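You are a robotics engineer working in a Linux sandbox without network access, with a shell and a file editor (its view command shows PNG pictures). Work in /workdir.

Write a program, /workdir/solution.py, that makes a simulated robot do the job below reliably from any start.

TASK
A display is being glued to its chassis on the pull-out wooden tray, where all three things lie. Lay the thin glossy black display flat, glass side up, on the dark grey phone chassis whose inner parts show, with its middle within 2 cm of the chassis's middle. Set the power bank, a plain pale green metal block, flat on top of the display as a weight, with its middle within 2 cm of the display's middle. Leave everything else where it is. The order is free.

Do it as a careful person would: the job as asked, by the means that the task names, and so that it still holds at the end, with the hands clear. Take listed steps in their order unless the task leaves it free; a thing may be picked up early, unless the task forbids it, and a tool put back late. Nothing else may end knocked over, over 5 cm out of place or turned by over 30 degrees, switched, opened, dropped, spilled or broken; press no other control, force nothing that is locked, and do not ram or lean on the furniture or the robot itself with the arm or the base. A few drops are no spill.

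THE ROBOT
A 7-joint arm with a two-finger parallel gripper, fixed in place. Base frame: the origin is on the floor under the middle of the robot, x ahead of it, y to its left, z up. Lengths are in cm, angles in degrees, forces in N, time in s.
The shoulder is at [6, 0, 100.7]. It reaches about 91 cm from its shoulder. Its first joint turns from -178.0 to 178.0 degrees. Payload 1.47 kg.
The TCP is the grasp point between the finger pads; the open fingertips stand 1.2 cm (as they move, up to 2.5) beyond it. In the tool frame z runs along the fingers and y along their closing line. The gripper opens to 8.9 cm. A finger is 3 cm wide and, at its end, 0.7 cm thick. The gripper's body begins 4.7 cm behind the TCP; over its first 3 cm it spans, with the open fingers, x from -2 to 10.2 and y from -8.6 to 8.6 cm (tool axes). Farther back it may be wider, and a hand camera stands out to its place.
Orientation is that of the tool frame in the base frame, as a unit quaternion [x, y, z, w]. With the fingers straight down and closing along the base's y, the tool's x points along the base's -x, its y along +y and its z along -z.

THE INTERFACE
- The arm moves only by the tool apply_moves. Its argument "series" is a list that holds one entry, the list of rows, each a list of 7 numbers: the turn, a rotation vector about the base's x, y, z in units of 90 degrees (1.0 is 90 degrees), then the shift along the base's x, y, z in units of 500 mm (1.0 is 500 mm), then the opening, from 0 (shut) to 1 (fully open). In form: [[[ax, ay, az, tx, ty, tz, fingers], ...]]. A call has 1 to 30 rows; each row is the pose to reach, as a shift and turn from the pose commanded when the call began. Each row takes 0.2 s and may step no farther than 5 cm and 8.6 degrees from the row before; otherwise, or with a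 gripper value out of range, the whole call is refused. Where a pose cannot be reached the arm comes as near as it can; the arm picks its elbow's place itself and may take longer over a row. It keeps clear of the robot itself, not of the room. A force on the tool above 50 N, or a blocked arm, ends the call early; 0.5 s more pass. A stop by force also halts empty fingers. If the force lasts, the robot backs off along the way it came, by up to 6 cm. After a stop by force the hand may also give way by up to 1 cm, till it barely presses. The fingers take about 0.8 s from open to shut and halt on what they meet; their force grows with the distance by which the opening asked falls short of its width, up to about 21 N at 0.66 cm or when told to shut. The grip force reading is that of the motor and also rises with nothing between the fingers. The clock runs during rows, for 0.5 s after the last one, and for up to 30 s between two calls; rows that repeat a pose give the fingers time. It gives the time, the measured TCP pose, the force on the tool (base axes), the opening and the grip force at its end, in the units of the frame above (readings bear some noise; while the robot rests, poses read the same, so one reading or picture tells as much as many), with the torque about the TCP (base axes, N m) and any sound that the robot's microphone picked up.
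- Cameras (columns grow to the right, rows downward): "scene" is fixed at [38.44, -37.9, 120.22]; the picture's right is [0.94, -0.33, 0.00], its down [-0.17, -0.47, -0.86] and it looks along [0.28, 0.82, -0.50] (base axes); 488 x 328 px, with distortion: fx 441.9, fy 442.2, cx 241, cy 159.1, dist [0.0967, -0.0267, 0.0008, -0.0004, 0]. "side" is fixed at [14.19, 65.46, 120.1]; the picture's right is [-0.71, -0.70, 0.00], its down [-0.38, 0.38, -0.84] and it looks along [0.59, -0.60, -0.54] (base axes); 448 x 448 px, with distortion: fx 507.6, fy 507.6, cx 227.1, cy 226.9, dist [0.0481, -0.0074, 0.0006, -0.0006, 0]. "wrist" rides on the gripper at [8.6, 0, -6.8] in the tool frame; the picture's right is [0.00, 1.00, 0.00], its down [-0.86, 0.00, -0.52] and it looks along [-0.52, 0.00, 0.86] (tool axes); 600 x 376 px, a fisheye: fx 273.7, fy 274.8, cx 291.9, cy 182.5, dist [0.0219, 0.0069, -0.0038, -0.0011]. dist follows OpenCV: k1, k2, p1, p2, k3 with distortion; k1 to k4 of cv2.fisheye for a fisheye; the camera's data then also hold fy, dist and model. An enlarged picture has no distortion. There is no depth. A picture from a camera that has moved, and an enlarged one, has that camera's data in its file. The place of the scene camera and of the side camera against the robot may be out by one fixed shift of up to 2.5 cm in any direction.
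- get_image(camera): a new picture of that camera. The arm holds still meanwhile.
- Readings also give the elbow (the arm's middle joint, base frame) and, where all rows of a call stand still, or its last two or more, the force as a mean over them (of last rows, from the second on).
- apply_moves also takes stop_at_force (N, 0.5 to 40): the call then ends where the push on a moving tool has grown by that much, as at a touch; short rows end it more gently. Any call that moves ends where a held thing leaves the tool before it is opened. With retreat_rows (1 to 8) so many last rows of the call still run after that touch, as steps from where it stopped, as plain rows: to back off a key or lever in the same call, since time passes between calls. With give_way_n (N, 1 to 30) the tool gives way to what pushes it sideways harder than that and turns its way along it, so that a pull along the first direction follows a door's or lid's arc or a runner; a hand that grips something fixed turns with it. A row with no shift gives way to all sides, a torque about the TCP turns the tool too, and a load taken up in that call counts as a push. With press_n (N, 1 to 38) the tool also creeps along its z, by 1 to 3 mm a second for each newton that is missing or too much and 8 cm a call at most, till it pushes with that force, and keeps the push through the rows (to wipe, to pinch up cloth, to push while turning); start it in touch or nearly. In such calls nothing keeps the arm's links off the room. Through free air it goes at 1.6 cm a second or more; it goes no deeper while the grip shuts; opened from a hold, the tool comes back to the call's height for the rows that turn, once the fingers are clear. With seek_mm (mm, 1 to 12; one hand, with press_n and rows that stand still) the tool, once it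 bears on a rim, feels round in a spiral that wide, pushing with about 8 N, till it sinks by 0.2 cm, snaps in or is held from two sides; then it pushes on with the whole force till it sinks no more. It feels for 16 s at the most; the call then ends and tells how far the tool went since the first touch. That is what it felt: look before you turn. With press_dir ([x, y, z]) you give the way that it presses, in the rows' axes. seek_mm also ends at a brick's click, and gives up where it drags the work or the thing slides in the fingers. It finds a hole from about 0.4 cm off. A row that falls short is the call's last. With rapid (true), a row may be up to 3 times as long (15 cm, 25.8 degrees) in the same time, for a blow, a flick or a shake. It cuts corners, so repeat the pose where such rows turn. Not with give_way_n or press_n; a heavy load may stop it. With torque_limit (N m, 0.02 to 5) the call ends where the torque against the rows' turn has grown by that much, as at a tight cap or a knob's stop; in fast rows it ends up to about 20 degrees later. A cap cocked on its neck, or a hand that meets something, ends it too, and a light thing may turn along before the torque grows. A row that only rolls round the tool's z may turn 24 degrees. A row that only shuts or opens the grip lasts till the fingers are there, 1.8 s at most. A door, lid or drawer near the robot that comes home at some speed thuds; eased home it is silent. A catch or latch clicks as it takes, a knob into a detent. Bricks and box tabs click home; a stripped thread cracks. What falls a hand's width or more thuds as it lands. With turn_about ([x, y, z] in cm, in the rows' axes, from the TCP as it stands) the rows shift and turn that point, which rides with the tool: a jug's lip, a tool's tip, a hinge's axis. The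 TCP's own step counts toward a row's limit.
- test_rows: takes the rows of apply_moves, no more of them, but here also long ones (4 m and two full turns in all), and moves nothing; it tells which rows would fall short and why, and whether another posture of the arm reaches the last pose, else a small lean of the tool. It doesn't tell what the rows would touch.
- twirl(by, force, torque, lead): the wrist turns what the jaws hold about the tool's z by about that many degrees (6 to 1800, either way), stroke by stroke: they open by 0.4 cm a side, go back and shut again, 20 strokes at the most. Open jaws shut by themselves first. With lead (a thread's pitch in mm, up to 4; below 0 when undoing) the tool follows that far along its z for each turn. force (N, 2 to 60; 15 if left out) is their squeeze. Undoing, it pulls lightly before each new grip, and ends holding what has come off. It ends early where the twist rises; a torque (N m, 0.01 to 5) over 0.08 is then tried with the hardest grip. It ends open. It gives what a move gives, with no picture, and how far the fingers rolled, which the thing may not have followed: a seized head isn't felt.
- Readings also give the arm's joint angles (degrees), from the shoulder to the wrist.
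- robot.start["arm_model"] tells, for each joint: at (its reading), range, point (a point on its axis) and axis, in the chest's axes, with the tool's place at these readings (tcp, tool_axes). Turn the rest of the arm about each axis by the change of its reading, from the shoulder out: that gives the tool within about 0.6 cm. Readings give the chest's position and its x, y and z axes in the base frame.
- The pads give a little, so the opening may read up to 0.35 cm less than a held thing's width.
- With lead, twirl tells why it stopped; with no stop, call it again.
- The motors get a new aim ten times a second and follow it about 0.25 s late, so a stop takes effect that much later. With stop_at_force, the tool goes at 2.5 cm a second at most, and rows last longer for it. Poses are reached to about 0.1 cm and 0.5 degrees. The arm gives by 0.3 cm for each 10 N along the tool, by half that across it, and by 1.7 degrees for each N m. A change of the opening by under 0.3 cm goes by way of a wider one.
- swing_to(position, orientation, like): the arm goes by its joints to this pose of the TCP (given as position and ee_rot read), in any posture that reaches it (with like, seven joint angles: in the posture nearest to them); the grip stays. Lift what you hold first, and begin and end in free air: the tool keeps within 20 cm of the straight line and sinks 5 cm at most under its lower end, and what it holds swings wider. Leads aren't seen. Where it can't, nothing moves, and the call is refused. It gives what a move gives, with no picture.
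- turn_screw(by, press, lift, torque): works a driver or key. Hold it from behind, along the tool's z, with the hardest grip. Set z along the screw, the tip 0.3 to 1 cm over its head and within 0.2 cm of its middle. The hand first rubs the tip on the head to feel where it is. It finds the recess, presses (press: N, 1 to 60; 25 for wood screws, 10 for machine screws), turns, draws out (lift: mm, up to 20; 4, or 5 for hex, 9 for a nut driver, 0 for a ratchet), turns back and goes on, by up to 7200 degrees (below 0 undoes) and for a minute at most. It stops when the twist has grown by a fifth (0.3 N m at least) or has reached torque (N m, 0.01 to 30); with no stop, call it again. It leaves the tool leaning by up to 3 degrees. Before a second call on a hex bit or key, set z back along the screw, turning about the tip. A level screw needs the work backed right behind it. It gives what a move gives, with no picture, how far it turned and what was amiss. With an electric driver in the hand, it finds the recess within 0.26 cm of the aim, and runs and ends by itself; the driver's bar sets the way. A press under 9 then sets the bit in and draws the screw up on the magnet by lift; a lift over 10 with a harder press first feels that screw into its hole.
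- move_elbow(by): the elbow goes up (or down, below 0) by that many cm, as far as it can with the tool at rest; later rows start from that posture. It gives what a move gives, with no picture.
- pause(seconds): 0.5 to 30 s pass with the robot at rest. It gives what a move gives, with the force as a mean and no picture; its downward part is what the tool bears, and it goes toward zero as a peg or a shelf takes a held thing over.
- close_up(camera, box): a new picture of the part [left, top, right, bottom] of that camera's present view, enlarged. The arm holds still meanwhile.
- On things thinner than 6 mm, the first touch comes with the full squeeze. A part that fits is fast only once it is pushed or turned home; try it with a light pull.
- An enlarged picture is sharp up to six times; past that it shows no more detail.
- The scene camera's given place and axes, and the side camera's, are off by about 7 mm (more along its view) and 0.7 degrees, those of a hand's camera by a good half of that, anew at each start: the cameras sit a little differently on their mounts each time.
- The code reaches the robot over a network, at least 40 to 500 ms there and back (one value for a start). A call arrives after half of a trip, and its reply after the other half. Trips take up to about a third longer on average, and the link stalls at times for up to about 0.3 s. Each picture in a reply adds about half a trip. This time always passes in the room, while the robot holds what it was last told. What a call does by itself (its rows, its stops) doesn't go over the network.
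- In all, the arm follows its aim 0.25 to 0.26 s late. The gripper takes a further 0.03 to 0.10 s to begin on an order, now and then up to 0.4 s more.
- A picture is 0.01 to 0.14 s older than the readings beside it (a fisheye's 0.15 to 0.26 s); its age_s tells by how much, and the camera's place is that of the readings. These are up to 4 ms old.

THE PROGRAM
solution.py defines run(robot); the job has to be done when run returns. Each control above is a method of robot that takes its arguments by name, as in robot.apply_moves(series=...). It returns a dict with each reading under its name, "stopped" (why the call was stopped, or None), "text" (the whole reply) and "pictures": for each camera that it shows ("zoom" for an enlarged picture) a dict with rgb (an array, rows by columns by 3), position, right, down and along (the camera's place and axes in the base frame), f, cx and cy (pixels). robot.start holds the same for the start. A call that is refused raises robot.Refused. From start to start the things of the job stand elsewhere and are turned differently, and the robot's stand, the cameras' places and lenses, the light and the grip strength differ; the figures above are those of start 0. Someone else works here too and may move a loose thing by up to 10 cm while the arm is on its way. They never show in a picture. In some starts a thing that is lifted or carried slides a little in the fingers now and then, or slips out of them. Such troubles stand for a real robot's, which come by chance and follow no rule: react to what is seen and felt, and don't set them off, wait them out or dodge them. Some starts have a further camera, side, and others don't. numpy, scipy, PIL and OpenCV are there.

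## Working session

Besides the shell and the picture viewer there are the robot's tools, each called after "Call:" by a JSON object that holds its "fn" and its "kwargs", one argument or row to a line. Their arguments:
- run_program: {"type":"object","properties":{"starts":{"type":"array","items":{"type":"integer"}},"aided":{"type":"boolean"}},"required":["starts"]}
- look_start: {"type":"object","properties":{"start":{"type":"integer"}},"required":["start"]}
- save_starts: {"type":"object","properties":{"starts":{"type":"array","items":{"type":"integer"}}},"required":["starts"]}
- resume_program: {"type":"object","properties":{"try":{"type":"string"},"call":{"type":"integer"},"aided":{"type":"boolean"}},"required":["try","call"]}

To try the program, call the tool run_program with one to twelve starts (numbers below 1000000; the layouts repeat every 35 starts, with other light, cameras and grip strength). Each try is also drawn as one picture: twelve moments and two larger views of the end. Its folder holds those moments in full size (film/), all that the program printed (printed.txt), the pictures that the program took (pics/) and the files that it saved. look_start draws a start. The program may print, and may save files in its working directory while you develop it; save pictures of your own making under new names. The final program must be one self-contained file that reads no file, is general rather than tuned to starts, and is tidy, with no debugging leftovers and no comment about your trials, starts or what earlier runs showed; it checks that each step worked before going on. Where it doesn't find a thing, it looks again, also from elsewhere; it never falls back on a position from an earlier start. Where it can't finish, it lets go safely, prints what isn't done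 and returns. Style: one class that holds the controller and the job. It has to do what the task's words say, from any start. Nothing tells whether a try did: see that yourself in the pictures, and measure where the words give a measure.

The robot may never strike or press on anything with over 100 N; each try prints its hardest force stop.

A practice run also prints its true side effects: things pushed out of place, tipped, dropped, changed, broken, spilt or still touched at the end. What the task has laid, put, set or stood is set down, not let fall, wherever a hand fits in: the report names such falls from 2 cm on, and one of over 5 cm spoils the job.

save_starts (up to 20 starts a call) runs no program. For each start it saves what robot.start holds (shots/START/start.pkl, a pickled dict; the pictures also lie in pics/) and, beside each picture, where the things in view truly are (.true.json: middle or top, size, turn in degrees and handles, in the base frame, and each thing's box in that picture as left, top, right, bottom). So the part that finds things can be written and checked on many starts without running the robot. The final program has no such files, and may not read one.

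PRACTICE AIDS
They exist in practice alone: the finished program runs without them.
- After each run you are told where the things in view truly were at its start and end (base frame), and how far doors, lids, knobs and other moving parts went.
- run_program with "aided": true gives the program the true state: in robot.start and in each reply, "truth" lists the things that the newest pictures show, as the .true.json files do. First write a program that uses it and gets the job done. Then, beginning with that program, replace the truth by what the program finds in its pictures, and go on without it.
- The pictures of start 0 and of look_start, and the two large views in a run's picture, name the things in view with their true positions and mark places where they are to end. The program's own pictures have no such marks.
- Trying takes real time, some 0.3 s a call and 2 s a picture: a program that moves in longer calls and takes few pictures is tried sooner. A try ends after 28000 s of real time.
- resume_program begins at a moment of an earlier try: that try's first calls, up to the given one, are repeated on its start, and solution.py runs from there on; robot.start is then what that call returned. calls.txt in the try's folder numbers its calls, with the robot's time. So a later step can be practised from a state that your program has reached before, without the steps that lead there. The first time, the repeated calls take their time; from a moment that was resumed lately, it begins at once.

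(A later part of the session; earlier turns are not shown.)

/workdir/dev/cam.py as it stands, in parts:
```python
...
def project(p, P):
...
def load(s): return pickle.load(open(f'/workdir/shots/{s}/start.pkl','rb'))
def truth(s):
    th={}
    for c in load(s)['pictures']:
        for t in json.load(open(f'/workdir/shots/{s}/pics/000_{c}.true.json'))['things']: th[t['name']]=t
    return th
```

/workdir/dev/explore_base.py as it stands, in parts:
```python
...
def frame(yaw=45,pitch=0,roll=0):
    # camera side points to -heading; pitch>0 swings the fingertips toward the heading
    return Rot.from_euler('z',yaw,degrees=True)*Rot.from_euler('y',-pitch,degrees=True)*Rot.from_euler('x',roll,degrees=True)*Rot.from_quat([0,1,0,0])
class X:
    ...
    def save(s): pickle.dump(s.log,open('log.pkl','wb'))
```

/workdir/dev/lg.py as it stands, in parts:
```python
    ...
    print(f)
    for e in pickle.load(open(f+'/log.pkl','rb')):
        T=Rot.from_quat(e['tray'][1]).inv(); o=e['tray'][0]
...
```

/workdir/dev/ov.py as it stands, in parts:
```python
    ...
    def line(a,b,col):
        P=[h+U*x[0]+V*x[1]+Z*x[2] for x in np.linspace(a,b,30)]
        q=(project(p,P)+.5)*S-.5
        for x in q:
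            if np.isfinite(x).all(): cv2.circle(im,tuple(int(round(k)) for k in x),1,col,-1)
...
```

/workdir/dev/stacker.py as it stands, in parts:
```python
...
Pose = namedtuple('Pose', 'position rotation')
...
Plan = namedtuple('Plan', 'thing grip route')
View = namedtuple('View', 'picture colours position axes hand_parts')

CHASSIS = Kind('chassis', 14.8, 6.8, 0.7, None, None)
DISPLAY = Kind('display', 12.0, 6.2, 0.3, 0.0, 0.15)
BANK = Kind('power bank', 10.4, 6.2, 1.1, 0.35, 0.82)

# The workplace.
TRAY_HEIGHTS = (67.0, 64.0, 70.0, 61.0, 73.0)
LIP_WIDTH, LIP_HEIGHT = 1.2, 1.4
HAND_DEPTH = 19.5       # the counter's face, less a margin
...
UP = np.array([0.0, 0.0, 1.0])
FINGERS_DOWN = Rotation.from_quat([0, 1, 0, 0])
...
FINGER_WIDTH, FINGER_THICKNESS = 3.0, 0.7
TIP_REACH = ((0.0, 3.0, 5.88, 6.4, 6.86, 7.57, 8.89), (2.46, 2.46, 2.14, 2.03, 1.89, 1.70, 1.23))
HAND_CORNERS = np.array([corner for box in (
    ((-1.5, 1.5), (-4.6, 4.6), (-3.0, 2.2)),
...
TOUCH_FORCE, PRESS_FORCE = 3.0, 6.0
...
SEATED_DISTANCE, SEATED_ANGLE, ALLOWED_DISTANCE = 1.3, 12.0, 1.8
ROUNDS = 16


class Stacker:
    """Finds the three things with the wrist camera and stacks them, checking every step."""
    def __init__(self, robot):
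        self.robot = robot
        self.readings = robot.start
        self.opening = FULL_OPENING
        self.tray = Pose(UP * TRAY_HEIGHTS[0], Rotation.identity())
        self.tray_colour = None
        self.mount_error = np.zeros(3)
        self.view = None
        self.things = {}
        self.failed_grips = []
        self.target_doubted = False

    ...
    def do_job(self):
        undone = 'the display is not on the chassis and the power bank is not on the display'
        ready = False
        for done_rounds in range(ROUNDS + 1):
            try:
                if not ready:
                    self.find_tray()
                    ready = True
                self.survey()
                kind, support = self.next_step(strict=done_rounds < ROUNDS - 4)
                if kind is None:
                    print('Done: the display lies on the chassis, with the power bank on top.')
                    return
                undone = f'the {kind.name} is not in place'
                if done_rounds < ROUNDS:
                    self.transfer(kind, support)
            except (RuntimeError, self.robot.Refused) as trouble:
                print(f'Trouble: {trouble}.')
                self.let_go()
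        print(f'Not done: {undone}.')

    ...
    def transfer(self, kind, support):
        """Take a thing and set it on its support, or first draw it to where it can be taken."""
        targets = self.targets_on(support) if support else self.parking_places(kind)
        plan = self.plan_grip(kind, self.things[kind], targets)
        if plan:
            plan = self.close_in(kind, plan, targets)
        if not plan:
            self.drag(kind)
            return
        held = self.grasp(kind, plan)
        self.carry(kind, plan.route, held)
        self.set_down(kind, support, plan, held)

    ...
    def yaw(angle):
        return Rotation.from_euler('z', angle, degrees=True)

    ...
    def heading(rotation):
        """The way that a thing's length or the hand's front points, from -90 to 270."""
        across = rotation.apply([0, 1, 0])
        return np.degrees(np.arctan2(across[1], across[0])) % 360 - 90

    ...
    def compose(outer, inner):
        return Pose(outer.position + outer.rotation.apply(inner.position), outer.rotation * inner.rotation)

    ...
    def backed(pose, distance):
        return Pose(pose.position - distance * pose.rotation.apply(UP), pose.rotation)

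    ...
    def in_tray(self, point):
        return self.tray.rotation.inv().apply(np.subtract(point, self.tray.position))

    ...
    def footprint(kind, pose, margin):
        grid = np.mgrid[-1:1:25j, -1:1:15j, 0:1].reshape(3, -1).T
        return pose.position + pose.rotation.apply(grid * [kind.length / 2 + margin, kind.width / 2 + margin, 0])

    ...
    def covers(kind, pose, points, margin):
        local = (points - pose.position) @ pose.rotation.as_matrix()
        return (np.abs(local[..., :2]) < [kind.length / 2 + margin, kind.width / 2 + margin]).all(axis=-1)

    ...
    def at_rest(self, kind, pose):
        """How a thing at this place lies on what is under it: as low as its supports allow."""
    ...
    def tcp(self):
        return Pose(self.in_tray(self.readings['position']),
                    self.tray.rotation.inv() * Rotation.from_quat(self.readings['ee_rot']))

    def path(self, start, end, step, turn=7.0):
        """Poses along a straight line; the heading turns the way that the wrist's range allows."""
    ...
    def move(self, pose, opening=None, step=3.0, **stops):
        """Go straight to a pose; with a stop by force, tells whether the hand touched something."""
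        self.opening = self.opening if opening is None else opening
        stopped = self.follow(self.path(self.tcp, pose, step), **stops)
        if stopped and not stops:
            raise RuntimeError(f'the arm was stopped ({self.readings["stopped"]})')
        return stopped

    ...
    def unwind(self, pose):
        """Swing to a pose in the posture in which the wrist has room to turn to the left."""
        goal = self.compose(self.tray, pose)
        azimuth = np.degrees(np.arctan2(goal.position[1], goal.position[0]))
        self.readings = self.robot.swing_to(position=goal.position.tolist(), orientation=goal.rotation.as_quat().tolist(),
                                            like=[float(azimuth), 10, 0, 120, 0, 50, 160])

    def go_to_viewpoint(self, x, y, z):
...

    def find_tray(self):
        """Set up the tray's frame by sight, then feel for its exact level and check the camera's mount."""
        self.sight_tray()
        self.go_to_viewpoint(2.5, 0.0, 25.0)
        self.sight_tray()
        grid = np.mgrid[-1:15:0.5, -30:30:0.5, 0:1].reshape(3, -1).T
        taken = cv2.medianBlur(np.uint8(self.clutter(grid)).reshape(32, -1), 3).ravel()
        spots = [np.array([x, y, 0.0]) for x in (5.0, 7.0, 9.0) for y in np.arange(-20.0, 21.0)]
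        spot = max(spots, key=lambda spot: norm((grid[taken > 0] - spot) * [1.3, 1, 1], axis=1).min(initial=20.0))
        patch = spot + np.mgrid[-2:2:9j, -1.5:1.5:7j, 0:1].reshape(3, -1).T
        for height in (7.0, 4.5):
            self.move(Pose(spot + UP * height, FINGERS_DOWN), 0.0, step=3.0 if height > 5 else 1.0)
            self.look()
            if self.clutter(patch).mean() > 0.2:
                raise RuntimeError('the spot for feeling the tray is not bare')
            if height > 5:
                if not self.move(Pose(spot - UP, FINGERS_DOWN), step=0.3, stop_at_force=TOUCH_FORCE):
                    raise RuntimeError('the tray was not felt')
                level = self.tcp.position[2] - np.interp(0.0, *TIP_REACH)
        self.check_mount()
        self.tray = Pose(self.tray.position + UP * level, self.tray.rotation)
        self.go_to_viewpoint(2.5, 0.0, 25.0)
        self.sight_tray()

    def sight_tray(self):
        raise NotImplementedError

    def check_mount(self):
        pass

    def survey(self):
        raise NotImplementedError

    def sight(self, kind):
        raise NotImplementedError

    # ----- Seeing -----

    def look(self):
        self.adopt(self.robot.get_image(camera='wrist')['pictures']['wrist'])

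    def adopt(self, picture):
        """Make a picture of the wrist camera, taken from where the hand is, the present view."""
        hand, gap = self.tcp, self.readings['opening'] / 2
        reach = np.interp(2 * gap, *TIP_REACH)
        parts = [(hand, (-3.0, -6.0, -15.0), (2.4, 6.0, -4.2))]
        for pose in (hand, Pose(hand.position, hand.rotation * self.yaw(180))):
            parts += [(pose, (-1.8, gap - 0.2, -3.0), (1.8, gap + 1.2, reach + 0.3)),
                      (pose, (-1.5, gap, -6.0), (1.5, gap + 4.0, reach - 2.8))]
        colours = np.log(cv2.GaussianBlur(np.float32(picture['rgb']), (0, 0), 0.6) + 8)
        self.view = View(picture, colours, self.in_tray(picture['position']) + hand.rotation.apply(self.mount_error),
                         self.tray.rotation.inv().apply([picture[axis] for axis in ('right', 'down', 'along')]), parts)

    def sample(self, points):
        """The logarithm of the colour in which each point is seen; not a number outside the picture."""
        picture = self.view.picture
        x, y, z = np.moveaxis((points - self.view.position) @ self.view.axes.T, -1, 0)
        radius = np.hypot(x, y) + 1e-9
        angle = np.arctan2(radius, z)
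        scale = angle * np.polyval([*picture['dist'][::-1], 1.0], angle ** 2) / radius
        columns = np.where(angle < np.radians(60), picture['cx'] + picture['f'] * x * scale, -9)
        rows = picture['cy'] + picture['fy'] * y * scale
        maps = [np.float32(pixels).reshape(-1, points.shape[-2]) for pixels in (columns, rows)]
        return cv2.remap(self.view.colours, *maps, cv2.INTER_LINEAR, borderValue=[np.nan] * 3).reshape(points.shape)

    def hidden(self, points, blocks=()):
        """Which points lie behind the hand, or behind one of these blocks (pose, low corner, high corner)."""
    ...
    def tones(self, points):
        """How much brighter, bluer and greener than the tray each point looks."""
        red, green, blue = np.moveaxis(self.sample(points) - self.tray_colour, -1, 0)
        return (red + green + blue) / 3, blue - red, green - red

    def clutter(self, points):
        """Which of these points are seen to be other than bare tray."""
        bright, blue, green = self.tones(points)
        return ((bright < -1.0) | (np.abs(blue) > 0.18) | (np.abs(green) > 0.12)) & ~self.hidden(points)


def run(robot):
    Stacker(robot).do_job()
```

View /workdir/runs/007_start6/film.png

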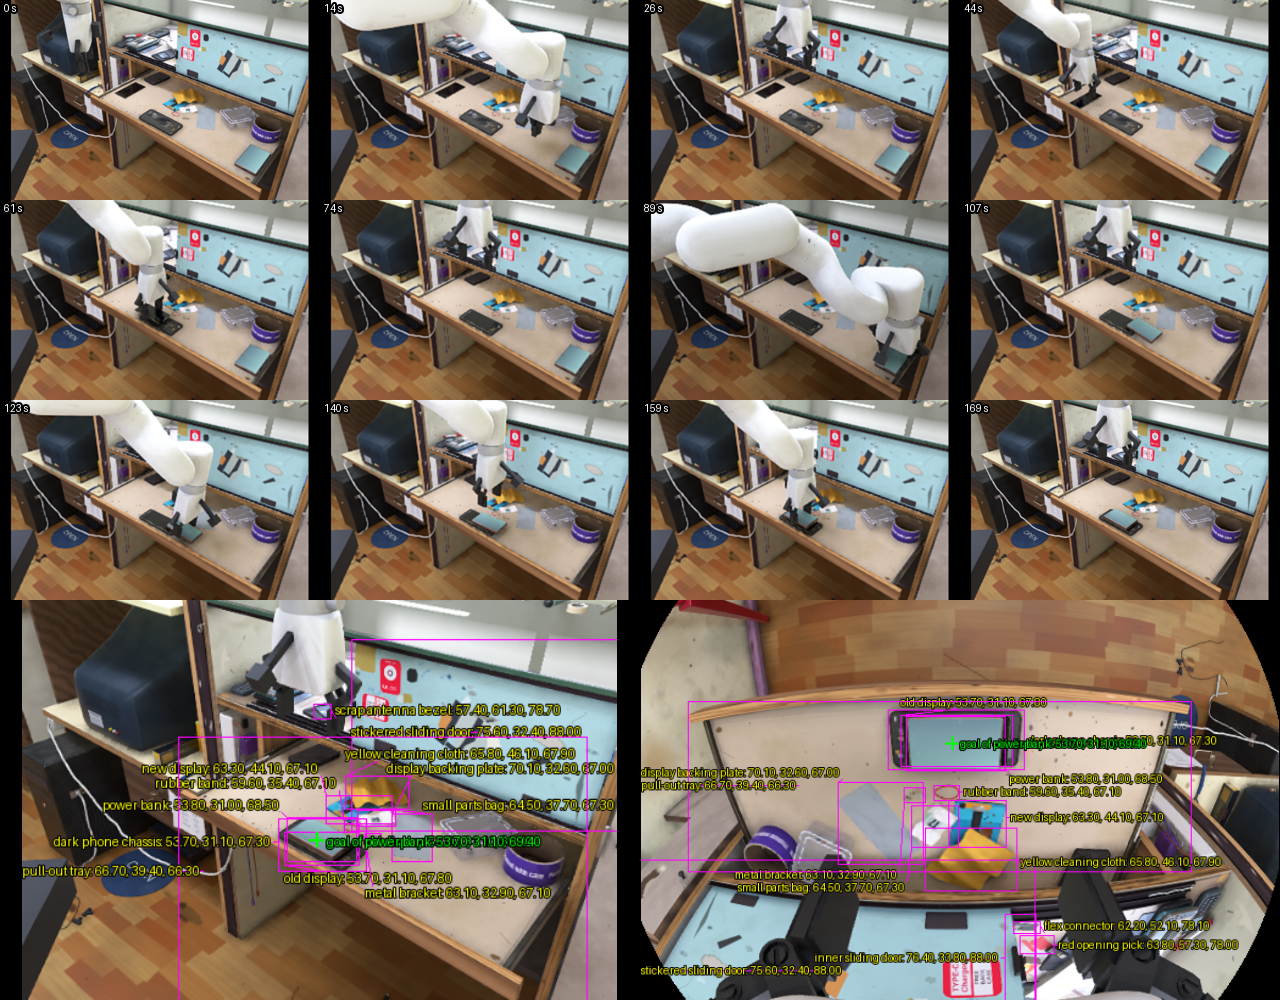

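```bash
cd /workdir/dev; python - <<'E'
s=open('stacker.py').read()
a=s.index("    def sight_tray(self):"); b=s.index("    # ----- Seeing -----")
s=s[:a]+'''    def sight_tray(self):
        """Find the chassis and the tray's lip beside it, and lay the tray's frame on the lip."""
        for turn, back in ((0, 0.0), (30, 8.0), (-60, 8.0), (30, 8.0)):
            if back:
                here = self.tcp
                homeward = self.in_tray([0, 0, self.readings['position'][2] + 20]) - here.position
                self.move(Pose(here.position + homeward * back / norm(homeward), self.yaw(turn) * here.rotation))
            self.look()
            if self.lay_frame():
                return
        raise RuntimeError('the tray with the chassis is not to be seen')

    def lay_frame(self):
        picture, frame, self.things = self.view.picture, self.tray, {}
        fits = []
        for rise in (0.0,) if self.tray_felt else (0.0, -2.0, 2.0, -4.0, 4.0):
            self.tray = Pose(frame.position + UP * rise, frame.rotation)
            self.adopt(picture)
            fits.append((self.locate(CHASSIS), self.tray))
        chassis, self.tray = max(fits, key=lambda fit: fit[0].score if fit[0] else 0.0)
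        self.adopt(picture)
        if not chassis:
            return False
        around = self.footprint(CHASSIS, chassis.pose, 4.0)
        around = self.sample(around[~self.covers(CHASSIS, chassis.pose, around, 1.0) & ~self.hidden(around)])
        around = around[around.sum(axis=1) > np.nanpercentile(around.sum(axis=1), 40)]
        self.tray_colour = np.median(around, axis=0)
        lip = self.find_lip(chassis.pose.position)
        if not lip:
            return False
        self.tray, self.tray_seen = self.compose(self.tray, lip), True
        self.adopt(picture)
        return True

    def find_lip(self, inside):
        """The long straight edge at which the pale tray ends in orange wood, on the robot's side of a point."""
        away = inside - self.in_tray([0, 0, 0])
        angles, distances = np.degrees(np.arctan2(away[1], away[0])) + np.arange(-60, 61, 2.0), np.arange(1.0, 20.0, 0.2)
        for _ in range(2):
            local = np.stack(np.meshgrid(-distances, np.arange(-22.0, 23.0, 1.5), [LIP_HEIGHT], indexing='ij'), -1)[:, :, 0]
            points = inside * [1, 1, 0] + local @ self.yaw(-angles).as_matrix()[:, None]
            wood = np.clip(-self.tones(points)[1] / 0.35, 0, 1)
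            wood[self.hidden(points)] = np.nan
            steps = np.nan_to_num(wood[:, 4:] - wood[:, :-4]).mean(axis=2)
            best, at = np.unravel_index(steps.argmax(), steps.shape)
            angle, distance = angles[best], distances[at + 2]
            angles, distances = angle + np.arange(-2, 2.1, 0.2), distance + np.arange(-0.7, 0.7, 0.07)
        if steps.max() < 0.3:
            return None
        return Pose(inside * [1, 1, 0] - self.yaw(angle).apply([distance, 0, 0]), self.yaw(angle))

    def check_mount(self):
        """Correct the camera's place by where the shut fingertips show against the bare tray."""
        hand, tip = self.tcp, np.array([FINGER_WIDTH / 2, 0.0, np.interp(0.0, *TIP_REACH)])
        sight = tip - hand.rotation.inv().apply(self.view.position - hand.position)
        across = np.array([0.0, 1.0, 0.0])
        beyond = np.cross(across, sight) / norm(sight)
        side, end = np.mgrid[-2.4:2.41:0.03, -1.8:1.81:0.03]
        bright = self.tones(hand.position + hand.rotation.apply(
            (tip + side[..., None] * across + end[..., None] * beyond).reshape(-1, 3)).reshape(*side.shape, 3))[0]
        finger = np.float32(bright < (np.nanpercentile(bright, 5) + np.nanpercentile(bright, 70)) / 2)
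        shape = np.float32((np.abs(side) < FINGER_THICKNESS) & (end < 0))[40:-40, 40:-40]
        match = cv2.matchTemplate(finger, shape, cv2.TM_SQDIFF) / shape.size
        if not match.min() < 0.1:
            raise RuntimeError('the fingertips are not to be seen')
        off_side, off_end = (np.array(np.unravel_index(match.argmin(), match.shape)) - 40) * 0.03
        self.mount_error -= off_side * across + off_end * beyond

    def survey(self):
        """Find all three things, from as many places as it takes."""
        middle = self.things[CHASSIS].position[1] if CHASSIS in self.things else 0.0
        found = {}
        for x, y, z in VIEWPOINTS:
            self.go_to_viewpoint(x, middle + y, z)
            self.look()
            self.pick_out(found)
            if len(found) == 3:
                return
        raise RuntimeError('not to be seen: ' + ', '.join(kind.name for kind in STACK if kind not in found))

    def pick_out(self, found):
        """Add to the things found those that the view shows, from the top of the stack down."""
        for kind in STACK[::-1]:
            if kind not in found:
                fit = self.locate(kind, self.blocks_over(kind, found))
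                if fit:
                    found[kind] = fit.pose
        self.things.update(found)
        for kind in STACK:
            if kind in found:
                self.things[kind] = self.at_rest(kind, self.things[kind])

    def blocks_over(self, kind, poses):
        return [self.block(other, poses[other]) for other in STACK[STACK.index(kind) + 1:] if other in poses]

    @staticmethod
    def block(kind, pose):
        half = np.array([kind.length / 2 + 0.2, kind.width / 2 + 0.2, 0.0])
        return pose, -half, half + UP * kind.height

    def sight(self, kind):
        """Where a thing lies now, by a new picture."""
        self.look()
        fit = self.locate(kind, self.blocks_over(kind, self.things))
        if not fit:
            raise RuntimeError(f'the {kind.name} is no longer in sight')
        self.things[kind] = fit.pose
        return fit.pose

'''+s[b:]
s=s.replace('''

def run(robot):''','''
    def likeness(self, kind, points):
        """From 0 to 1, how much the colour at each point speaks for this kind of thing."""
        bright, blue, green = self.tones(points)
        if kind is BANK:
            return np.clip((green - 0.12) / 0.12, 0, 1) * (green < 0.9) * (bright > -1.1)
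        dark = np.clip((-bright - 0.35) / 0.5, 0, 1) * (green > -0.25)
        mirrored = 0.7 * np.clip((blue - 0.1) / 0.15, 0, 1) * (green < 0.25)
        return np.maximum(dark, mirrored)

    def locate(self, kind, blocks=()):
        """The best fit of a thing in the view, if there is a good one."""
        guesses = self.propose(kind, blocks) + [self.things[kind]] * (kind in self.things)
        fits = [self.refine(kind, guess, blocks) for guess in guesses]
        fits = [fit for fit in fits if fit.score > GOOD_FIT and self.on_tray(fit.pose.position)]
        return max(fits, key=lambda fit: fit.score, default=None)

    def on_tray(self, points):
        return (points[..., 0] > 0.0) & (points[..., 0] < TRAY_DEPTH) | (not self.tray_seen)

    def propose(self, kind, blocks):
        """The places where a patch of a thing's size and colour stands out in the view from above."""
        cell = 1 / 3
        grid = np.moveaxis(np.mgrid[-45:45:cell, -45:45:cell, 0:1][..., 0], 0, -1)
        grid += self.view.position * [1, 1, 0] + UP * kind.height
        maps = [self.likeness(kind, grid)]
        if kind is DISPLAY:
            maps.append(np.clip((-self.tones(grid)[0] - 1.3) / 0.5, 0, 1))
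        unseen = np.isnan(maps[0]) | self.hidden(grid, blocks)
        patch = np.moveaxis(np.mgrid[-28:29, -28:29, 0:1][..., 0], 0, -1) * cell
        kernels = []
        for angle in range(0, 180, 10):
            inner, outer = (self.covers(kind, Pose(np.zeros(3), self.yaw(angle)), patch, margin) for margin in (0, 1.0))
            kernels.append(np.float32(inner / inner.sum() - (outer & ~inner) / (outer & ~inner).sum()))
        guesses = []
        for values in maps:
            values = np.float32(np.where(unseen, 0.0, values - 0.4))
            answers = np.array([cv2.filter2D(values, -1, kernel) for kernel in kernels])
            best = answers.max(axis=0) * self.on_tray(grid)
            for _ in range(5):
                row, column = np.unravel_index(best.argmax(), best.shape)
                guesses.append(Pose(grid[row, column] * [1, 1, 0], self.yaw(10 * answers[:, row, column].argmax())))
                best[max(0, row - 7):row + 8, max(0, column - 7):column + 8] = 0
        return guesses

    def refine(self, kind, pose, blocks):
        """Shift and turn a thing's outline onto the edges near it, and rate the outcome."""
        half = np.array([kind.length / 2, kind.width / 2, 0.0]) - (0.1 if kind is BANK else 0.0) * (1 - UP)
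        normals = np.repeat([[1.0, 0, 0], [-1, 0, 0], [0, 1, 0], [0, -1, 0]], 16, axis=0)
        spread = np.tile(np.linspace(-1, 1, 16), 4)[:, None] * np.abs(normals[:, [1, 0, 2]])
        outline = normals * half + spread * (half - 0.8)
        levers = np.column_stack([normals[:, :2], np.cross(outline, normals)[:, 2] / half[0]])
        for reach, grain in ((1.2, 0.15), (0.3, 0.05), (0.09, 0.03)):
            pose = self.at_rest(kind, pose)
            eye = pose.rotation.inv().apply(self.view.position - pose.position)
            # A dark thing's side that faces the camera belongs to its outline.
            facing = (((eye - outline) * normals).sum(axis=1) > 0) & (kind is not BANK)
            edge = outline + UP * kind.height * np.where(facing, 0.15, 1.0)[:, None]
            gap = max(grain, 0.07, 0.0045 * norm(eye))
            offsets = np.arange(-round(2 * reach / grain) - 1, round(2 * reach / grain) + 2) * grain
            inner, outer = (pose.position + (edge[:, None] + normals[:, None] * (offsets + side * gap)[:, None])
                            @ pose.rotation.as_matrix().T for side in (-1, 1))
            contrast = self.contrast(kind, inner, outer)
            seen = ~(np.isnan(contrast) | self.hidden(inner, blocks) | self.hidden(outer, blocks))
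            moves = np.array(list(product(np.arange(-reach, reach + grain / 2, grain), repeat=3)))
            picks = np.arange(len(edge)), np.rint(moves @ levers.T / grain).astype(int) + len(offsets) // 2
            sides = np.where(seen, contrast, UNSEEN_EDGE)[picks].reshape(-1, 4, 16).mean(axis=2)
            scores = np.sqrt(np.maximum(sides, 0)).mean(axis=1) ** 2 - 0.002 * norm(moves, axis=1) / reach
            best = scores.argmax()
            pose = self.compose(pose, Pose(moves[best] * [1, 1, 0], Rotation.from_rotvec(UP * moves[best, 2] / half[0])))
        face = self.footprint(kind, pose, -0.4) + UP * kind.height
        alike = self.likeness(kind, face)
        alike = alike[~(np.isnan(alike) | self.hidden(face, blocks))]
        return Fit(pose, scores[best] * min(1.0, (alike.sum() + 10) / (0.8 * len(alike) + 10)), seen[picks][best].mean())

    def contrast(self, kind, inner, outer):
        """From 0 to 1, how much the step between pairs of points looks like a thing's edge."""
        bright, blue, green = np.subtract(self.tones(inner), self.tones(outer))
        if kind is BANK:
            step = 4 * green
        elif kind is CHASSIS:
            step = -bright
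        else:
            step = np.hypot(bright, 1.5 * blue)
        step = np.maximum(step, 0)
        return step / np.hypot(step, 0.5)


def run(robot):''')
s=s.replace("View = namedtuple","Fit = namedtuple('Fit', 'pose score visible')\nView = namedtuple")
s=s.replace("TRAY_HEIGHTS = (67.0, 64.0, 70.0, 61.0, 73.0)\n","ROUGH_TRAY_HEIGHT, ROUGH_TRAY_COLOUR = 67.0, (195, 175, 150)\nTRAY_DEPTH = 25.0       # what lies farther in is out of reach under the counter\n")
s=s.replace("UP * TRAY_HEIGHTS[0]","UP * ROUGH_TRAY_HEIGHT").replace("self.tray_colour = None","self.tray_colour = np.log(ROUGH_TRAY_COLOUR)\n        self.tray_seen = self.tray_felt = False")
s=s.replace("\n# The workplace.","STACK = (CHASSIS, DISPLAY, BANK)\n\n# The workplace.")
s=s.replace("ROUNDS = 16","ROUNDS = 16\nGOOD_FIT, UNSEEN_EDGE = 0.45, 0.3\nVIEWPOINTS = ((2.5, 0, 25), (4, 14, 20), (4, -14, 20), (9, 0, 15), (9, 18, 14), (-4, 8, 18), (2.5, -22, 25))")
s=s.replace("        self.tray = Pose(self.tray.position + UP * level, self.tray.rotation)\n        self.go","        self.tray, self.tray_felt = Pose(self.tray.position + UP * level, self.tray.rotation), True\n        self.go")
open('stacker.py','w').write(s)
E
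cat > off.py <<'E'
import sys,pickle,time,types,numpy as np,cv2,glob
sys.path.insert(0,'/workdir/dev')
from stacker import *
import cam
NAMES={CHASSIS:'dark phone chassis',DISPLAY:'old display',BANK:'power bank'}
def make(readings,start=None):
    r=types.SimpleNamespace(start=start or readings,Refused=KeyError); s=Stacker(r); s.readings=readings; return s
def true(s,kind,t):
    return s.at_rest(kind,Pose(s.in_tray(t['centre']), s.tray.rotation.inv()*s.yaw(t['yaw']+90)))
def err(s,p,t):
    p=s.alike(p,t); d=t.rotation.inv().apply(p.position-t.position); return d[0],d[1],s.heading(p.rotation*t.rotation.inv())
def from_log(e):
    s=make(e['readings']); s.tray=Pose(e['tray'][0],Rotation.from_quat(e['tray'][1])); s.tray_seen=s.tray_felt=True
    if e['tray_colour'] is not None: s.tray_colour=e['tray_colour']
    return s
def px(s,P):
    p=s.view.picture; q=dict(p,position=s.view.position,right=s.view.axes[0],down=s.view.axes[1],along=s.view.axes[2]); return cam.project(q,P)
def draw(s,im,kind,pose,col,S=1):
    c=np.array([[1,1],[1,-1],[-1,-1],[-1,1],[1,1]])*[kind.length/2,kind.width/2]
    P=np.vstack([np.linspace(a,b,8) for a,b in zip(c,c[1:])]); P=pose.position+pose.rotation.apply(np.column_stack([P,np.full(len(P),kind.height)]))
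    cv2.polylines(im,[np.int32(((px(s,P)+.5)*S-.5)*16)],False,col,1,cv2.LINE_AA,4)
E
cat > t_first.py <<'E'
from off import *
for k in range(20):
    st=cam.load(k); th=cam.truth(k); s=make(st); s.adopt(st['pictures']['wrist']); t=time.time()
    fits=[]; o=s.locate
    s.locate=lambda *a: (fits.append(o(*a)),fits[-1])[1]
    ok=s.lay_frame()
    c=np.array(th[NAMES[CHASSIS]]['centre'])
    print(k,ok,[round(f.score,2) if f else None for f in fits],'z',s.tray.position[2],'ang',round(s.heading(s.tray.rotation),1),'chassis at',s.in_tray(c).round(1)[:2],'col',np.exp(s.tray_colour).round(),round(time.time()-t,1))
E
python t_first.py
```

```text
Traceback (most recent call last):
  File "/workdir/dev/t_first.py", line 6, in <module>
    ok=s.lay_frame()
  File "/workdir/dev/stacker.py", line 528, in lay_frame
    fits.append((self.locate(CHASSIS), self.tray))
                 ~~~~~~~~~~~^^^^^^^^^
  File "/workdir/dev/t_first.py", line 5, in <lambda>
    s.locate=lambda *a: (fits.append(o(*a)),fits[-1])[1]
                                     ~^^^^
  File "/workdir/dev/stacker.py", line 680, in locate
    guesses = self.propose(kind, blocks) + [self.things[kind]] * (kind in self.things)
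                                            ~~~~~~~~~~~^^^^^^
KeyError: Kind(name='chassis', length=14.8, width=6.8, height=0.7, grip_level=None, top_grip_level=None)
```

```bash
cd /workdir/dev; python - <<'E'
s=open('stacker.py').read()
s=s.replace("[self.things[kind]] * (kind in self.things)","([self.things[kind]] if kind in self.things else [])")
open('stacker.py','w').write(s)
E
python t_first.py; wc -l stacker.py
```

```text
0 True [np.float64(0.82), np.float64(0.49), None, np.float64(0.51), None] z 67.0 ang 45.2 chassis at [5.3 0.4] col [197. 173. 143.] 2.5
1 True [np.float64(0.85), np.float64(0.52), None, np.float64(0.56), None] z 67.0 ang 45.0 chassis at [ 5.2 -0.6] col [152. 139. 121.] 3.1
2 True [np.float64(0.69), None, None, np.float64(0.46), None] z 67.0 ang 44.7 chassis at [ 5.5 -0.2] col [211. 193. 171.] 3.1
3 True [np.float64(0.66), None, None, np.float64(0.48), None] z 67.0 ang 44.9 chassis at [ 5.2 -0.2] col [180. 168. 153.] 3.2
4 True [np.float64(0.58), None, None, None, None] z 67.0 ang 45.0 chassis at [5.5 0.1] col [222. 193. 161.] 2.9
5 True [np.float64(0.7), None, None, np.float64(0.48), None] z 67.0 ang 45.7 chassis at [ 5.4 -0.7] col [190. 161. 130.] 3.1
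6 True [np.float64(0.84), np.float64(0.45), None, np.float64(0.45), None] z 67.0 ang 45.4 chassis at [ 4.5 -0.2] col [218. 200. 186.] 2.8
7 True [np.float64(0.55), np.float64(0.53), None, np.float64(0.45), None] z 67.0 ang 44.9 chassis at [4.  0.6] col [224. 198. 169.] 2.9
8 True [np.float64(0.6), None, None, None, None] z 67.0 ang 45.3 chassis at [5.1 0.1] col [216. 192. 166.] 2.7
9 True [np.float64(0.82), None, None, np.float64(0.51), None] z 67.0 ang 44.7 chassis at [ 5.4 -0.1] col [185. 167. 145.] 2.7
10 True [np.float64(0.79), None, np.float64(0.48), None, None] z 67.0 ang 44.9 chassis at [ 5.2 -0.1] col [188. 170. 151.] 3.0
11 True [np.float64(0.78), np.float64(0.49), None, None, None] z 67.0 ang 44.6 chassis at [5.6 0. ] col [190. 168. 148.] 3.0
12 False [np.float64(0.49), None, None, np.float64(0.5), None] z 63.0 ang 0.0 chassis at [60.8 31.1] col [213. 191. 169.] 3.2
13 True [np.float64(0.61), None, None, np.float64(0.45), None] z 67.0 ang 44.9 chassis at [ 4.8 -0.2] col [209. 178. 157.] 3.4
14 True [np.float64(0.73), None, None, np.float64(0.52), None] z 67.0 ang 45.0 chassis at [5.7 0. ] col [209. 185. 160.] 3.3
15 False [None, None, None, None, None] z 67.0 ang 0.0 chassis at [57.3 34.7] col [195. 175. 150.] 2.7
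16 True [np.float64(0.81), None, np.float64(0.46), None, None] z 67.0 ang 44.4 chassis at [5.  0.8] col [196. 169. 144.] 2.7
17 False [np.float64(0.58), None, None, np.float64(0.49), None] z 67.0 ang 0.0 chassis at [50.2 27.6] col [230. 204. 174.] 2.9
18 False [np.float64(0.62), None, None, None, None] z 67.0 ang 0.0 chassis at [53.7 31.1] col [216. 188. 155.] 3.1
19 True [np.float64(0.64), np.float64(0.61), None, np.float64(0.54), None] z 67.0 ang 44.5 chassis at [ 5.4 -0.3] col [205. 188. 160.] 3.3
757 stacker.py
```

```bash
cd /workdir/dev; cat > t_show.py <<'E'
from off import *
from PIL import Image
ims=[]
for k in (12,15,17,18):
    st=cam.load(k); th=cam.truth(k); s=make(st); s.adopt(st['pictures']['wrist'])
    im=st['pictures']['wrist']['rgb'].copy()
    t=true(s,CHASSIS,th[NAMES[CHASSIS]]); draw(s,im,CHASSIS,t,(0,255,0))
    f=s.refine(CHASSIS,t,[]); print(k,f.score,f.visible,np.round(err(s,f.pose,t),2)); ims.append(im)
Image.fromarray(np.vstack([np.hstack(ims[:2]),np.hstack(ims[2:])])).save('m.png')
E
python t_show.py
```

```text
12 0.49349234013716764 0.421875 [-0.05  0.1  -0.  ]
15 0.6495336947270041 1.0 [ 0.4   0.25 -0.39]
17 0.653075621600913 0.984375 [-0.77 -0.15  0.23]
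18 0.6229930687277551 1.0 [-1.33  1.08  0.  ]
```

View /workdir/dev/m.png

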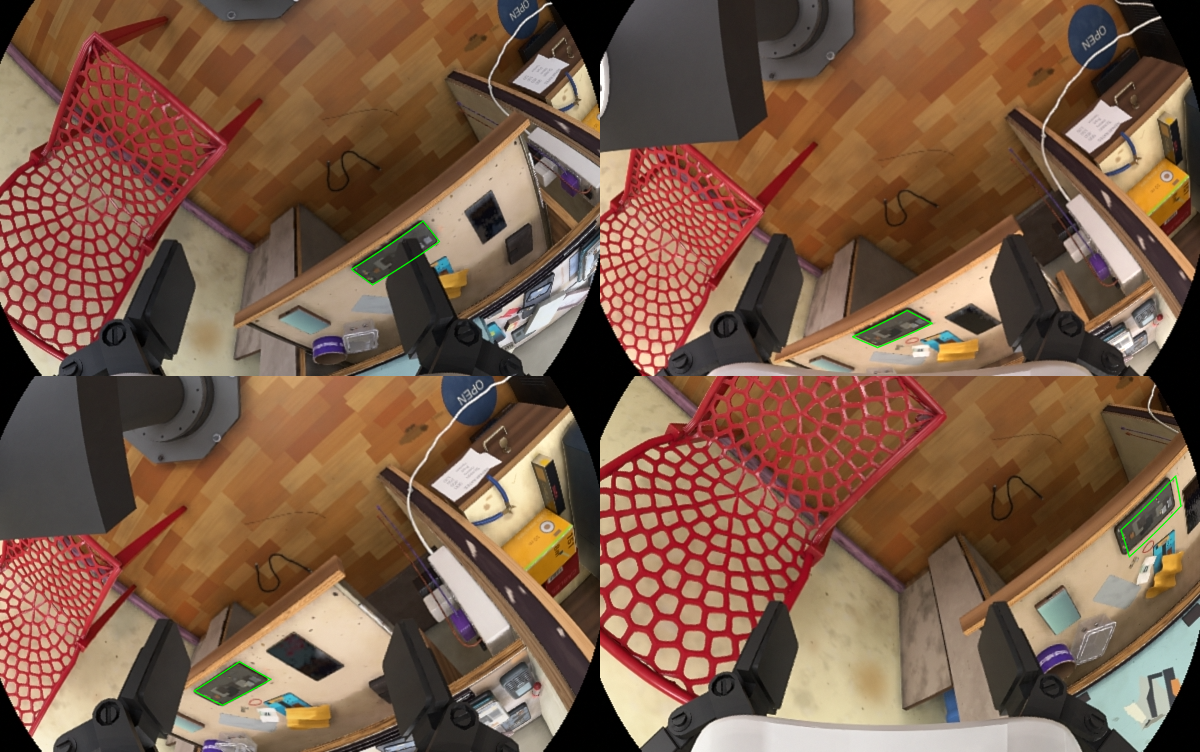

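```bash
cd /workdir/dev; python - <<'E'
s=open('stacker.py').read()
a=s.index("    def find_tray(self):"); b=s.index("    def check_mount(self):")
s=s[:a]+'''    def find_tray(self):
        """Lay the tray's frame by sight, then make it exact by touch and by checking the camera."""
        self.first_sight()
        self.view_tray()
        self.feel_tray()
        self.view_tray()
        self.check_scale()
        self.lay_frame(np.array([6.0, 0.0, 0.0]))

    def first_sight(self):
        """Look round for the chassis and for the tray's lip in front of it."""
        self.tray, self.tray_seen = Pose(UP * ROUGH_TRAY_HEIGHT, Rotation.identity()), False
        start = self.robot.start['position']
        azimuth = np.degrees(np.arctan2(start[1], start[0]))
        for heading in (None, azimuth, azimuth + 35, azimuth - 35, azimuth + 70, azimuth - 70):
            if heading is not None:
                self.unwind(self.compose(Pose(np.zeros(3), self.yaw(heading)), Pose([38.0, 0.0, 30.0], FINGERS_DOWN)))
            self.look()
            chassis = self.locate(CHASSIS)
            if chassis:
                around = self.footprint(CHASSIS, chassis.pose, 4.0)
                self.gauge_tray_colour(around[~self.covers(CHASSIS, chassis.pose, around, 1.0)])
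                if self.lay_frame(chassis.pose.position):
                    return
        raise RuntimeError('the tray with the chassis is not to be seen')

    def view_tray(self):
        self.go_to_viewpoint(*VIEWPOINTS[0])
        self.look()
        self.gauge_tray_colour(np.mgrid[1:13, -24:25, 0:1].reshape(3, -1).T)
        if not self.lay_frame(np.array([6.0, 0.0, 0.0])):
            raise RuntimeError("the tray's lip is not to be seen")

    def gauge_tray_colour(self, points):
        """Take the tray's colour from the brighter, less orange ones of these points."""
        colours = self.sample(points)[~self.hidden(points)]
        colours = colours[colours.sum(axis=1) >= np.nanpercentile(colours.sum(axis=1), 30)]
        warmth = colours[:, 0] - colours[:, 2]
        if len(colours) > 10:
            self.tray_colour = np.median(colours[warmth <= np.percentile(warmth, 80)], axis=0)

    def lay_frame(self, inside):
        """Lay the frame on the straight edge, on the robot's side of a point, where the pale tray ends in wood."""
        away = inside - self.in_tray([0, 0, 0])
        angles = np.degrees(np.arctan2(away[1], away[0])) + np.arange(-60, 61, 1.5)
        distances = np.arange(1.0, 20.0, 0.3)
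        for _ in range(2):
            lines = np.stack(np.meshgrid(-distances, np.arange(-22.0, 23.0, 1.5), LIP_HEIGHT, indexing='ij'), -1)
            points = inside * [1, 1, 0] + lines[:, :, 0] @ self.yaw(-angles).as_matrix()[:, None]
            wood = np.where(self.hidden(points), np.nan, np.clip(-self.tones(points)[1] / 0.35, 0, 1))
            steps = wood[:, 4:] - wood[:, :-4]
            steps = np.nansum(steps, axis=2) / np.maximum(np.isfinite(steps).sum(axis=2), 18)
            best, at = np.unravel_index(steps.argmax(), steps.shape)
            angle, distance = angles[best], distances[at + 2]
            if steps.max() < 0.25:
                return False
            angles, distances = angle + np.arange(-2, 2.1, 0.2), distance + np.arange(-1.0, 1.0, 0.12)
        lip = Pose(inside * [1, 1, 0] - self.yaw(angle).apply([distance, 0, 0]), self.yaw(angle))
        self.tray, self.tray_seen = self.compose(self.tray, lip), True
        self.adopt(self.view.picture)
        return True

    def feel_tray(self):
        """Touch the tray where it is barest to learn its level."""
        grid = np.moveaxis(np.mgrid[-1:15:0.5, -34:34:0.5, 0:1][..., 0], 0, -1)
        taken = grid[cv2.medianBlur(np.uint8(self.clutter(grid)), 3) > 0]
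        spot = max((np.array([x, y, 0.0]) for x in (5.0, 7.0, 9.0) for y in np.arange(-20.0, 21.0)),
                   key=lambda spot: norm(taken - spot, axis=1).min(initial=20.0))
        self.move(Pose(spot + UP * 7.0, FINGERS_DOWN), 0.0)
        self.check_bare(spot)
        if not self.move(Pose(spot - UP, FINGERS_DOWN), step=0.3, stop_at_force=TOUCH_FORCE):
            raise RuntimeError('the tray was not felt')
        level = self.tcp.position[2] - np.interp(0.0, *TIP_REACH)
        self.move(self.backed(self.tcp, 2.0), step=1.0)
        self.check_bare(spot)
        self.check_mount()
        self.tray = Pose(self.tray.position + UP * level, self.tray.rotation)

    def check_bare(self, spot):
        self.look()
        if self.clutter(spot + np.mgrid[-2:2:9j, -1.5:1.5:7j, 0:1].reshape(3, -1).T).mean() > 0.15:
            raise RuntimeError('something lies where the tray was to be felt')

    def check_scale(self):
        """Correct the camera's distance by how large the chassis looks."""
        chassis, error = self.locate(CHASSIS), self.mount_error
        if not chassis:
            return

        def fit(shift):
            self.mount_error = error + shift * TIP_SIGHT
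            self.adopt(self.view.picture)
            return self.refine(CHASSIS, chassis.pose, []).score
        shifts = np.arange(-1.5, 1.6, 0.15)
        scores = np.array([fit(shift) for shift in shifts])
        fit(np.average(shifts, weights=np.exp(30 * scores)))

'''+s[b:]
s=s.replace("""        sight = tip - hand.rotation.inv().apply(self.view.position - hand.position)
        across = np.array([0.0, 1.0, 0.0])
        beyond = np.cross(across, sight) / norm(sight)
""","""        across = np.array([0.0, 1.0, 0.0])
        beyond = np.cross(across, TIP_SIGHT)
""")
s=s.replace("HAND_CORNERS =","TIP_SIGHT = np.array([-0.61, 0.0, 0.79])    # from the wrist camera toward the shut fingertips\nHAND_CORNERS =")
s=s.replace("self.tray_seen = self.tray_felt = False","self.tray_seen = False")
s=s.replace("""        cell = 1 / 3
        grid = np.moveaxis(np.mgrid[-45:45:cell, -45:45:cell, 0:1][..., 0], 0, -1)
        grid += self.view.position * [1, 1, 0] + UP * kind.height
""","""        cell = 1 / 3
        xs, ys = (slice(-4, 34, cell), slice(-60, 60, cell)) if self.tray_seen else (slice(0, 95, cell), slice(-80, 80, cell))
        grid = np.moveaxis(np.mgrid[xs, ys, 0:1][..., 0], 0, -1) + UP * kind.height
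""")
open('stacker.py','w').write(s)
E
cat > t_first.py <<'E'
from off import *
for k in range(20):
    st=cam.load(k); th=cam.truth(k); s=make(st); t=time.time()
    fits=[]; o=s.locate
    s.locate=lambda *a: (fits.append(o(*a)),fits[-1])[1]
    s.look=lambda: s.adopt(st['pictures']['wrist'])
    try: s.first_sight(); ok=True
    except AttributeError: ok=False
    c=np.array(th[NAMES[CHASSIS]]['centre'])
    print(k,ok,[float(round(f.score,2)) if f else None for f in fits],'ang',round(s.heading(s.tray.rotation),1),'chassis at',s.in_tray(c).round(1)[:2],round(time.time()-t,1))
E
python t_first.py
cat > t_log.py <<'E'
from off import *
for f in sys.argv[1:]:
    log=pickle.load(open(f+'/log.pkl','rb')); print(f)
    cal=[e for e in log if e['tag'] in('find_tray','check_bare')][-1]
    s=from_log(cal); s.adopt(cal['picture']); s.check_mount(); m0=s.mount_error.copy()
    e=log[[id(x) for x in log].index(id(cal))+1]; s=from_log(e); s.mount_error=m0; s.adopt(e['picture']); s.check_scale(); m=s.mount_error
    s.lay_frame(np.array([6.,0,0])); print('  mount',m0.round(2),m.round(2),'lip shift',from_log(e).in_tray(s.tray.position).round(2),round(s.heading(s.tray.rotation),1))
    for e in log:
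        if e['tag'] not in('survey','sight','set_down'): continue
        s=from_log(e); s.mount_error=m; s.adopt(e['picture']); T={}
        for k in STACK: s.things[k]=T[k]=true(s,k,e['truth'][NAMES[k]])
        s.things={CHASSIS:T[CHASSIS]}; out=[]; t0=time.time()
        if e['tag']=='set_down': continue
        found={}
        for k in STACK[::-1]:
            if k is BANK: s.things[DISPLAY]=T[DISPLAY]
            if k is DISPLAY: del s.things[DISPLAY]
            fit=s.locate(k,s.blocks_over(k,found))
            if fit: found[k]=fit.pose; out.append(f"{k.name[:4]} {fit.score:.2f} v{fit.visible:.1f} ({' '.join(f'{x:5.2f}' for x in err(s,fit.pose,T[k]))})")
            else: out.append(f"{k.name[:4]} -".ljust(34))
        print(f"  {e['readings']['time_s']:5.0f} {e['tag']:6}",' | '.join(out),round(time.time()-t0,1))
E
python t_log.py ../runs/007_start1 ../runs/007_start6
```

```text
0 True [0.82] ang 45.3 chassis at [5.3 0.4] 1.0
1 True [0.85] ang 45.2 chassis at [ 5.1 -0.6] 1.0
2 True [0.69] ang 44.9 chassis at [ 5.5 -0.1] 1.0
3 True [0.66] ang 44.9 chassis at [ 5.1 -0.2] 0.8
4 True [0.58] ang 45.0 chassis at [5.4 0.1] 0.7
5 True [0.7] ang 45.9 chassis at [ 5.3 -0.7] 0.8
6 True [0.84] ang 45.6 chassis at [ 4.5 -0.2] 0.8
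7 True [0.55] ang 45.0 chassis at [3.9 0.6] 0.9
8 True [0.6] ang 45.3 chassis at [5.  0.1] 0.8
9 True [0.82] ang 44.9 chassis at [ 5.4 -0.1] 0.8
10 True [0.79] ang 44.8 chassis at [ 5.1 -0.1] 0.8
11 True [0.78] ang 44.6 chassis at [5.5 0. ] 0.8
12 False [None] ang 0.0 chassis at [60.8 31.1] 0.5
13 True [0.61] ang 45.0 chassis at [ 4.8 -0.2] 0.8
14 True [0.73] ang 45.1 chassis at [5.6 0. ] 1.0
15 True [0.65] ang 44.7 chassis at [ 5.5 -0.4] 0.9
16 True [0.81] ang 44.3 chassis at [5.  0.8] 0.8
17 True [0.65] ang 45.1 chassis at [5.1 0.8] 0.9
18 True [0.62] ang 45.0 chassis at [6.1 1.3] 0.9
19 True [0.64] ang 44.5 chassis at [ 5.3 -0.3] 1.1
../runs/007_start1
  mount [ 0.05 -0.33  0.04] [ 0.08 -0.33 -0.01] lip shift [-0.24 -0.05  0.  ] 45.4
     22 survey powe 0.87 v1.0 (-0.22  0.18  0.00) | disp 0.81 v1.0 (-0.25  0.04  0.00) | chas 0.66 v1.0 ( 0.05  0.30  0.00) 1.7
     25 sight  powe -                             | disp 0.69 v1.0 (-0.25  0.09  0.00) | chas 0.75 v1.0 ( 0.20  0.15  0.39) 1.7
     29 sight  powe -                             | disp 0.58 v0.9 (-6.14 -10.01 -89.71) | chas -                             1.6
     56 survey powe 0.87 v1.0 (-0.22  0.23  0.00) | disp 0.56 v1.0 (-1.22 -0.02  0.48) | chas 0.56 v0.5 ( 0.05  0.30  0.00) 1.6
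     60 sight  powe 0.70 v1.0 (-0.22 -0.00  0.00) | disp 0.68 v1.0 ( 0.58  0.18  0.00) | chas 0.62 v0.7 ( 0.08  0.28  0.00) 1.6
     64 sight  powe 0.50 v1.0 (-0.27  0.01  2.02) | disp 0.54 v0.5 (-2.38  0.29  1.55) | chas -                             1.6
     92 survey powe 0.78 v1.0 ( 0.07  0.18  0.79) | disp 0.51 v1.0 (41.34  3.47  7.49) | chas 0.72 v0.8 ( 0.10  0.25  0.39) 1.6
../runs/007_start6
  mount [ 0.33 -0.24  0.26] [ 0.32 -0.24  0.28] lip shift [-0.06 -0.07  0.  ] 45.7
     26 survey powe 0.82 v1.0 ( 0.18  0.41  0.00) | disp 0.85 v1.0 (-0.33  0.15  0.48) | chas 0.67 v1.0 ( 0.15  0.09  0.77) 1.5
     30 sight  powe -                             | disp 0.59 v1.0 (-0.13  0.05  0.48) | chas -                             1.4
     35 sight  powe -                             | disp 0.49 v0.7 (-0.28  0.33 -0.05) | chas -                             1.4
     40 sight  powe -                             | disp 0.56 v1.0 (-1.36  0.15 -0.05) | chas 0.63 v1.0 ( 0.40 -0.08  0.62) 1.7
     44 sight  powe -                             | disp -                             | chas 0.52 v0.6 ( 0.32 -0.00  0.23) 1.5
     74 survey powe 0.82 v1.0 ( 0.23  0.41  0.00) | disp 0.63 v1.0 ( 0.16  0.08  0.57) | chas 0.67 v0.8 ( 0.15  0.05  0.62) 1.5
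     78 sight  powe 0.60 v1.0 (-0.11 -0.15  0.79) | disp 0.49 v0.4 (-2.73  0.40  0.48) | chas -                             1.3
     83 sight  powe 0.52 v1.0 (-0.22 -0.14  0.22) | disp -                             | chas -                             1.4
    107 survey powe 0.82 v1.0 ( 0.40 -0.04  1.00) | disp 0.63 v0.8 ( 1.47  0.07  0.29) | chas -                             1.6
    111 sight  powe 0.47 v1.0 ( 0.04  0.02 -1.01) | disp 0.56 v0.7 ( 0.41 -0.10  0.48) | chas -                             1.5
    116 sight  powe -                             | disp -                             | chas -                             1.4
    135 survey powe 0.81 v1.0 ( 0.17  0.03 -0.07) | disp 0.56 v0.6 ( 1.42  0.47  0.00) | chas -                             1.6
    140 sight  powe -                             | disp 0.61 v0.8 (33.75 -3.60  1.43) | chas -                             1.6
    145 sight  powe -                             | disp -                             | chas -                             1.5
    168 survey powe 0.80 v1.0 ( 0.24  0.05  0.00) | disp 0.48 v0.9 (41.47  4.02  5.50) | chas 0.71 v0.8 ( 0.15  0.05  0.39) 1.4
```

```bash
cd /workdir/dev; cat > t_crop.py <<'E'
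from off import *
from PIL import Image
def calib(log):
    i=[i for i,e in enumerate(log) if e['tag'] in('find_tray','check_bare')][-1]
    s=from_log(log[i]); s.adopt(log[i]['picture']); s.check_mount(); m0=s.mount_error.copy()
    e=log[i+1]; s=from_log(e); s.mount_error=m0; s.adopt(e['picture']); s.check_scale(); return s.mount_error
def crop(s,kind,T,S=22):
    x,y=np.mgrid[-9:9:1/S,-5:5:1/S]; P=T.position+np.stack([x,y,0*x+kind.height],-1)@T.rotation.as_matrix().T
    im=np.nan_to_num(np.exp(s.sample(P))-8); im=np.uint8(255*np.clip(im/255,0,1)**.7)
    im[s.hidden(P)]//=np.uint8([1,2,2]); im=np.ascontiguousarray(im)
    for a in(1,-1):
        for b in (1,-1):
            c=(int((5+b*kind.width/2)*S),int((9+a*kind.length/2)*S)); cv2.line(im,c,(c[0]-b*15,c[1]),(255,0,0)); cv2.line(im,c,(c[0],c[1]-a*15),(255,0,0))
    return im
if __name__=='__main__':
    ims=[]
    for f,items in (('007_start1',[(22,CHASSIS),(25,DISPLAY),(29,DISPLAY),(56,DISPLAY),(60,BANK),(64,BANK),(92,DISPLAY),(92,BANK)]),('007_start6',[(26,CHASSIS),(30,DISPLAY),(40,DISPLAY),(44,DISPLAY),(74,DISPLAY),(78,BANK),(116,BANK),(145,BANK)])):
        log=pickle.load(open(f'../runs/{f}/log.pkl','rb')); m=calib(log); row=[]
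        for t,k in items:
            e=min(log,key=lambda e:abs(e['readings']['time_s']-t)); s=from_log(e); s.mount_error=m; s.adopt(e['picture'])
            for q in STACK: s.things[q]=true(s,q,e['truth'][NAMES[q]])
            row.append(crop(s,k,s.things[k]))
        ims.append(np.hstack(row))
    Image.fromarray(np.vstack(ims)).save('m.png')
E
python t_crop.py
```

```text
(no output)
```

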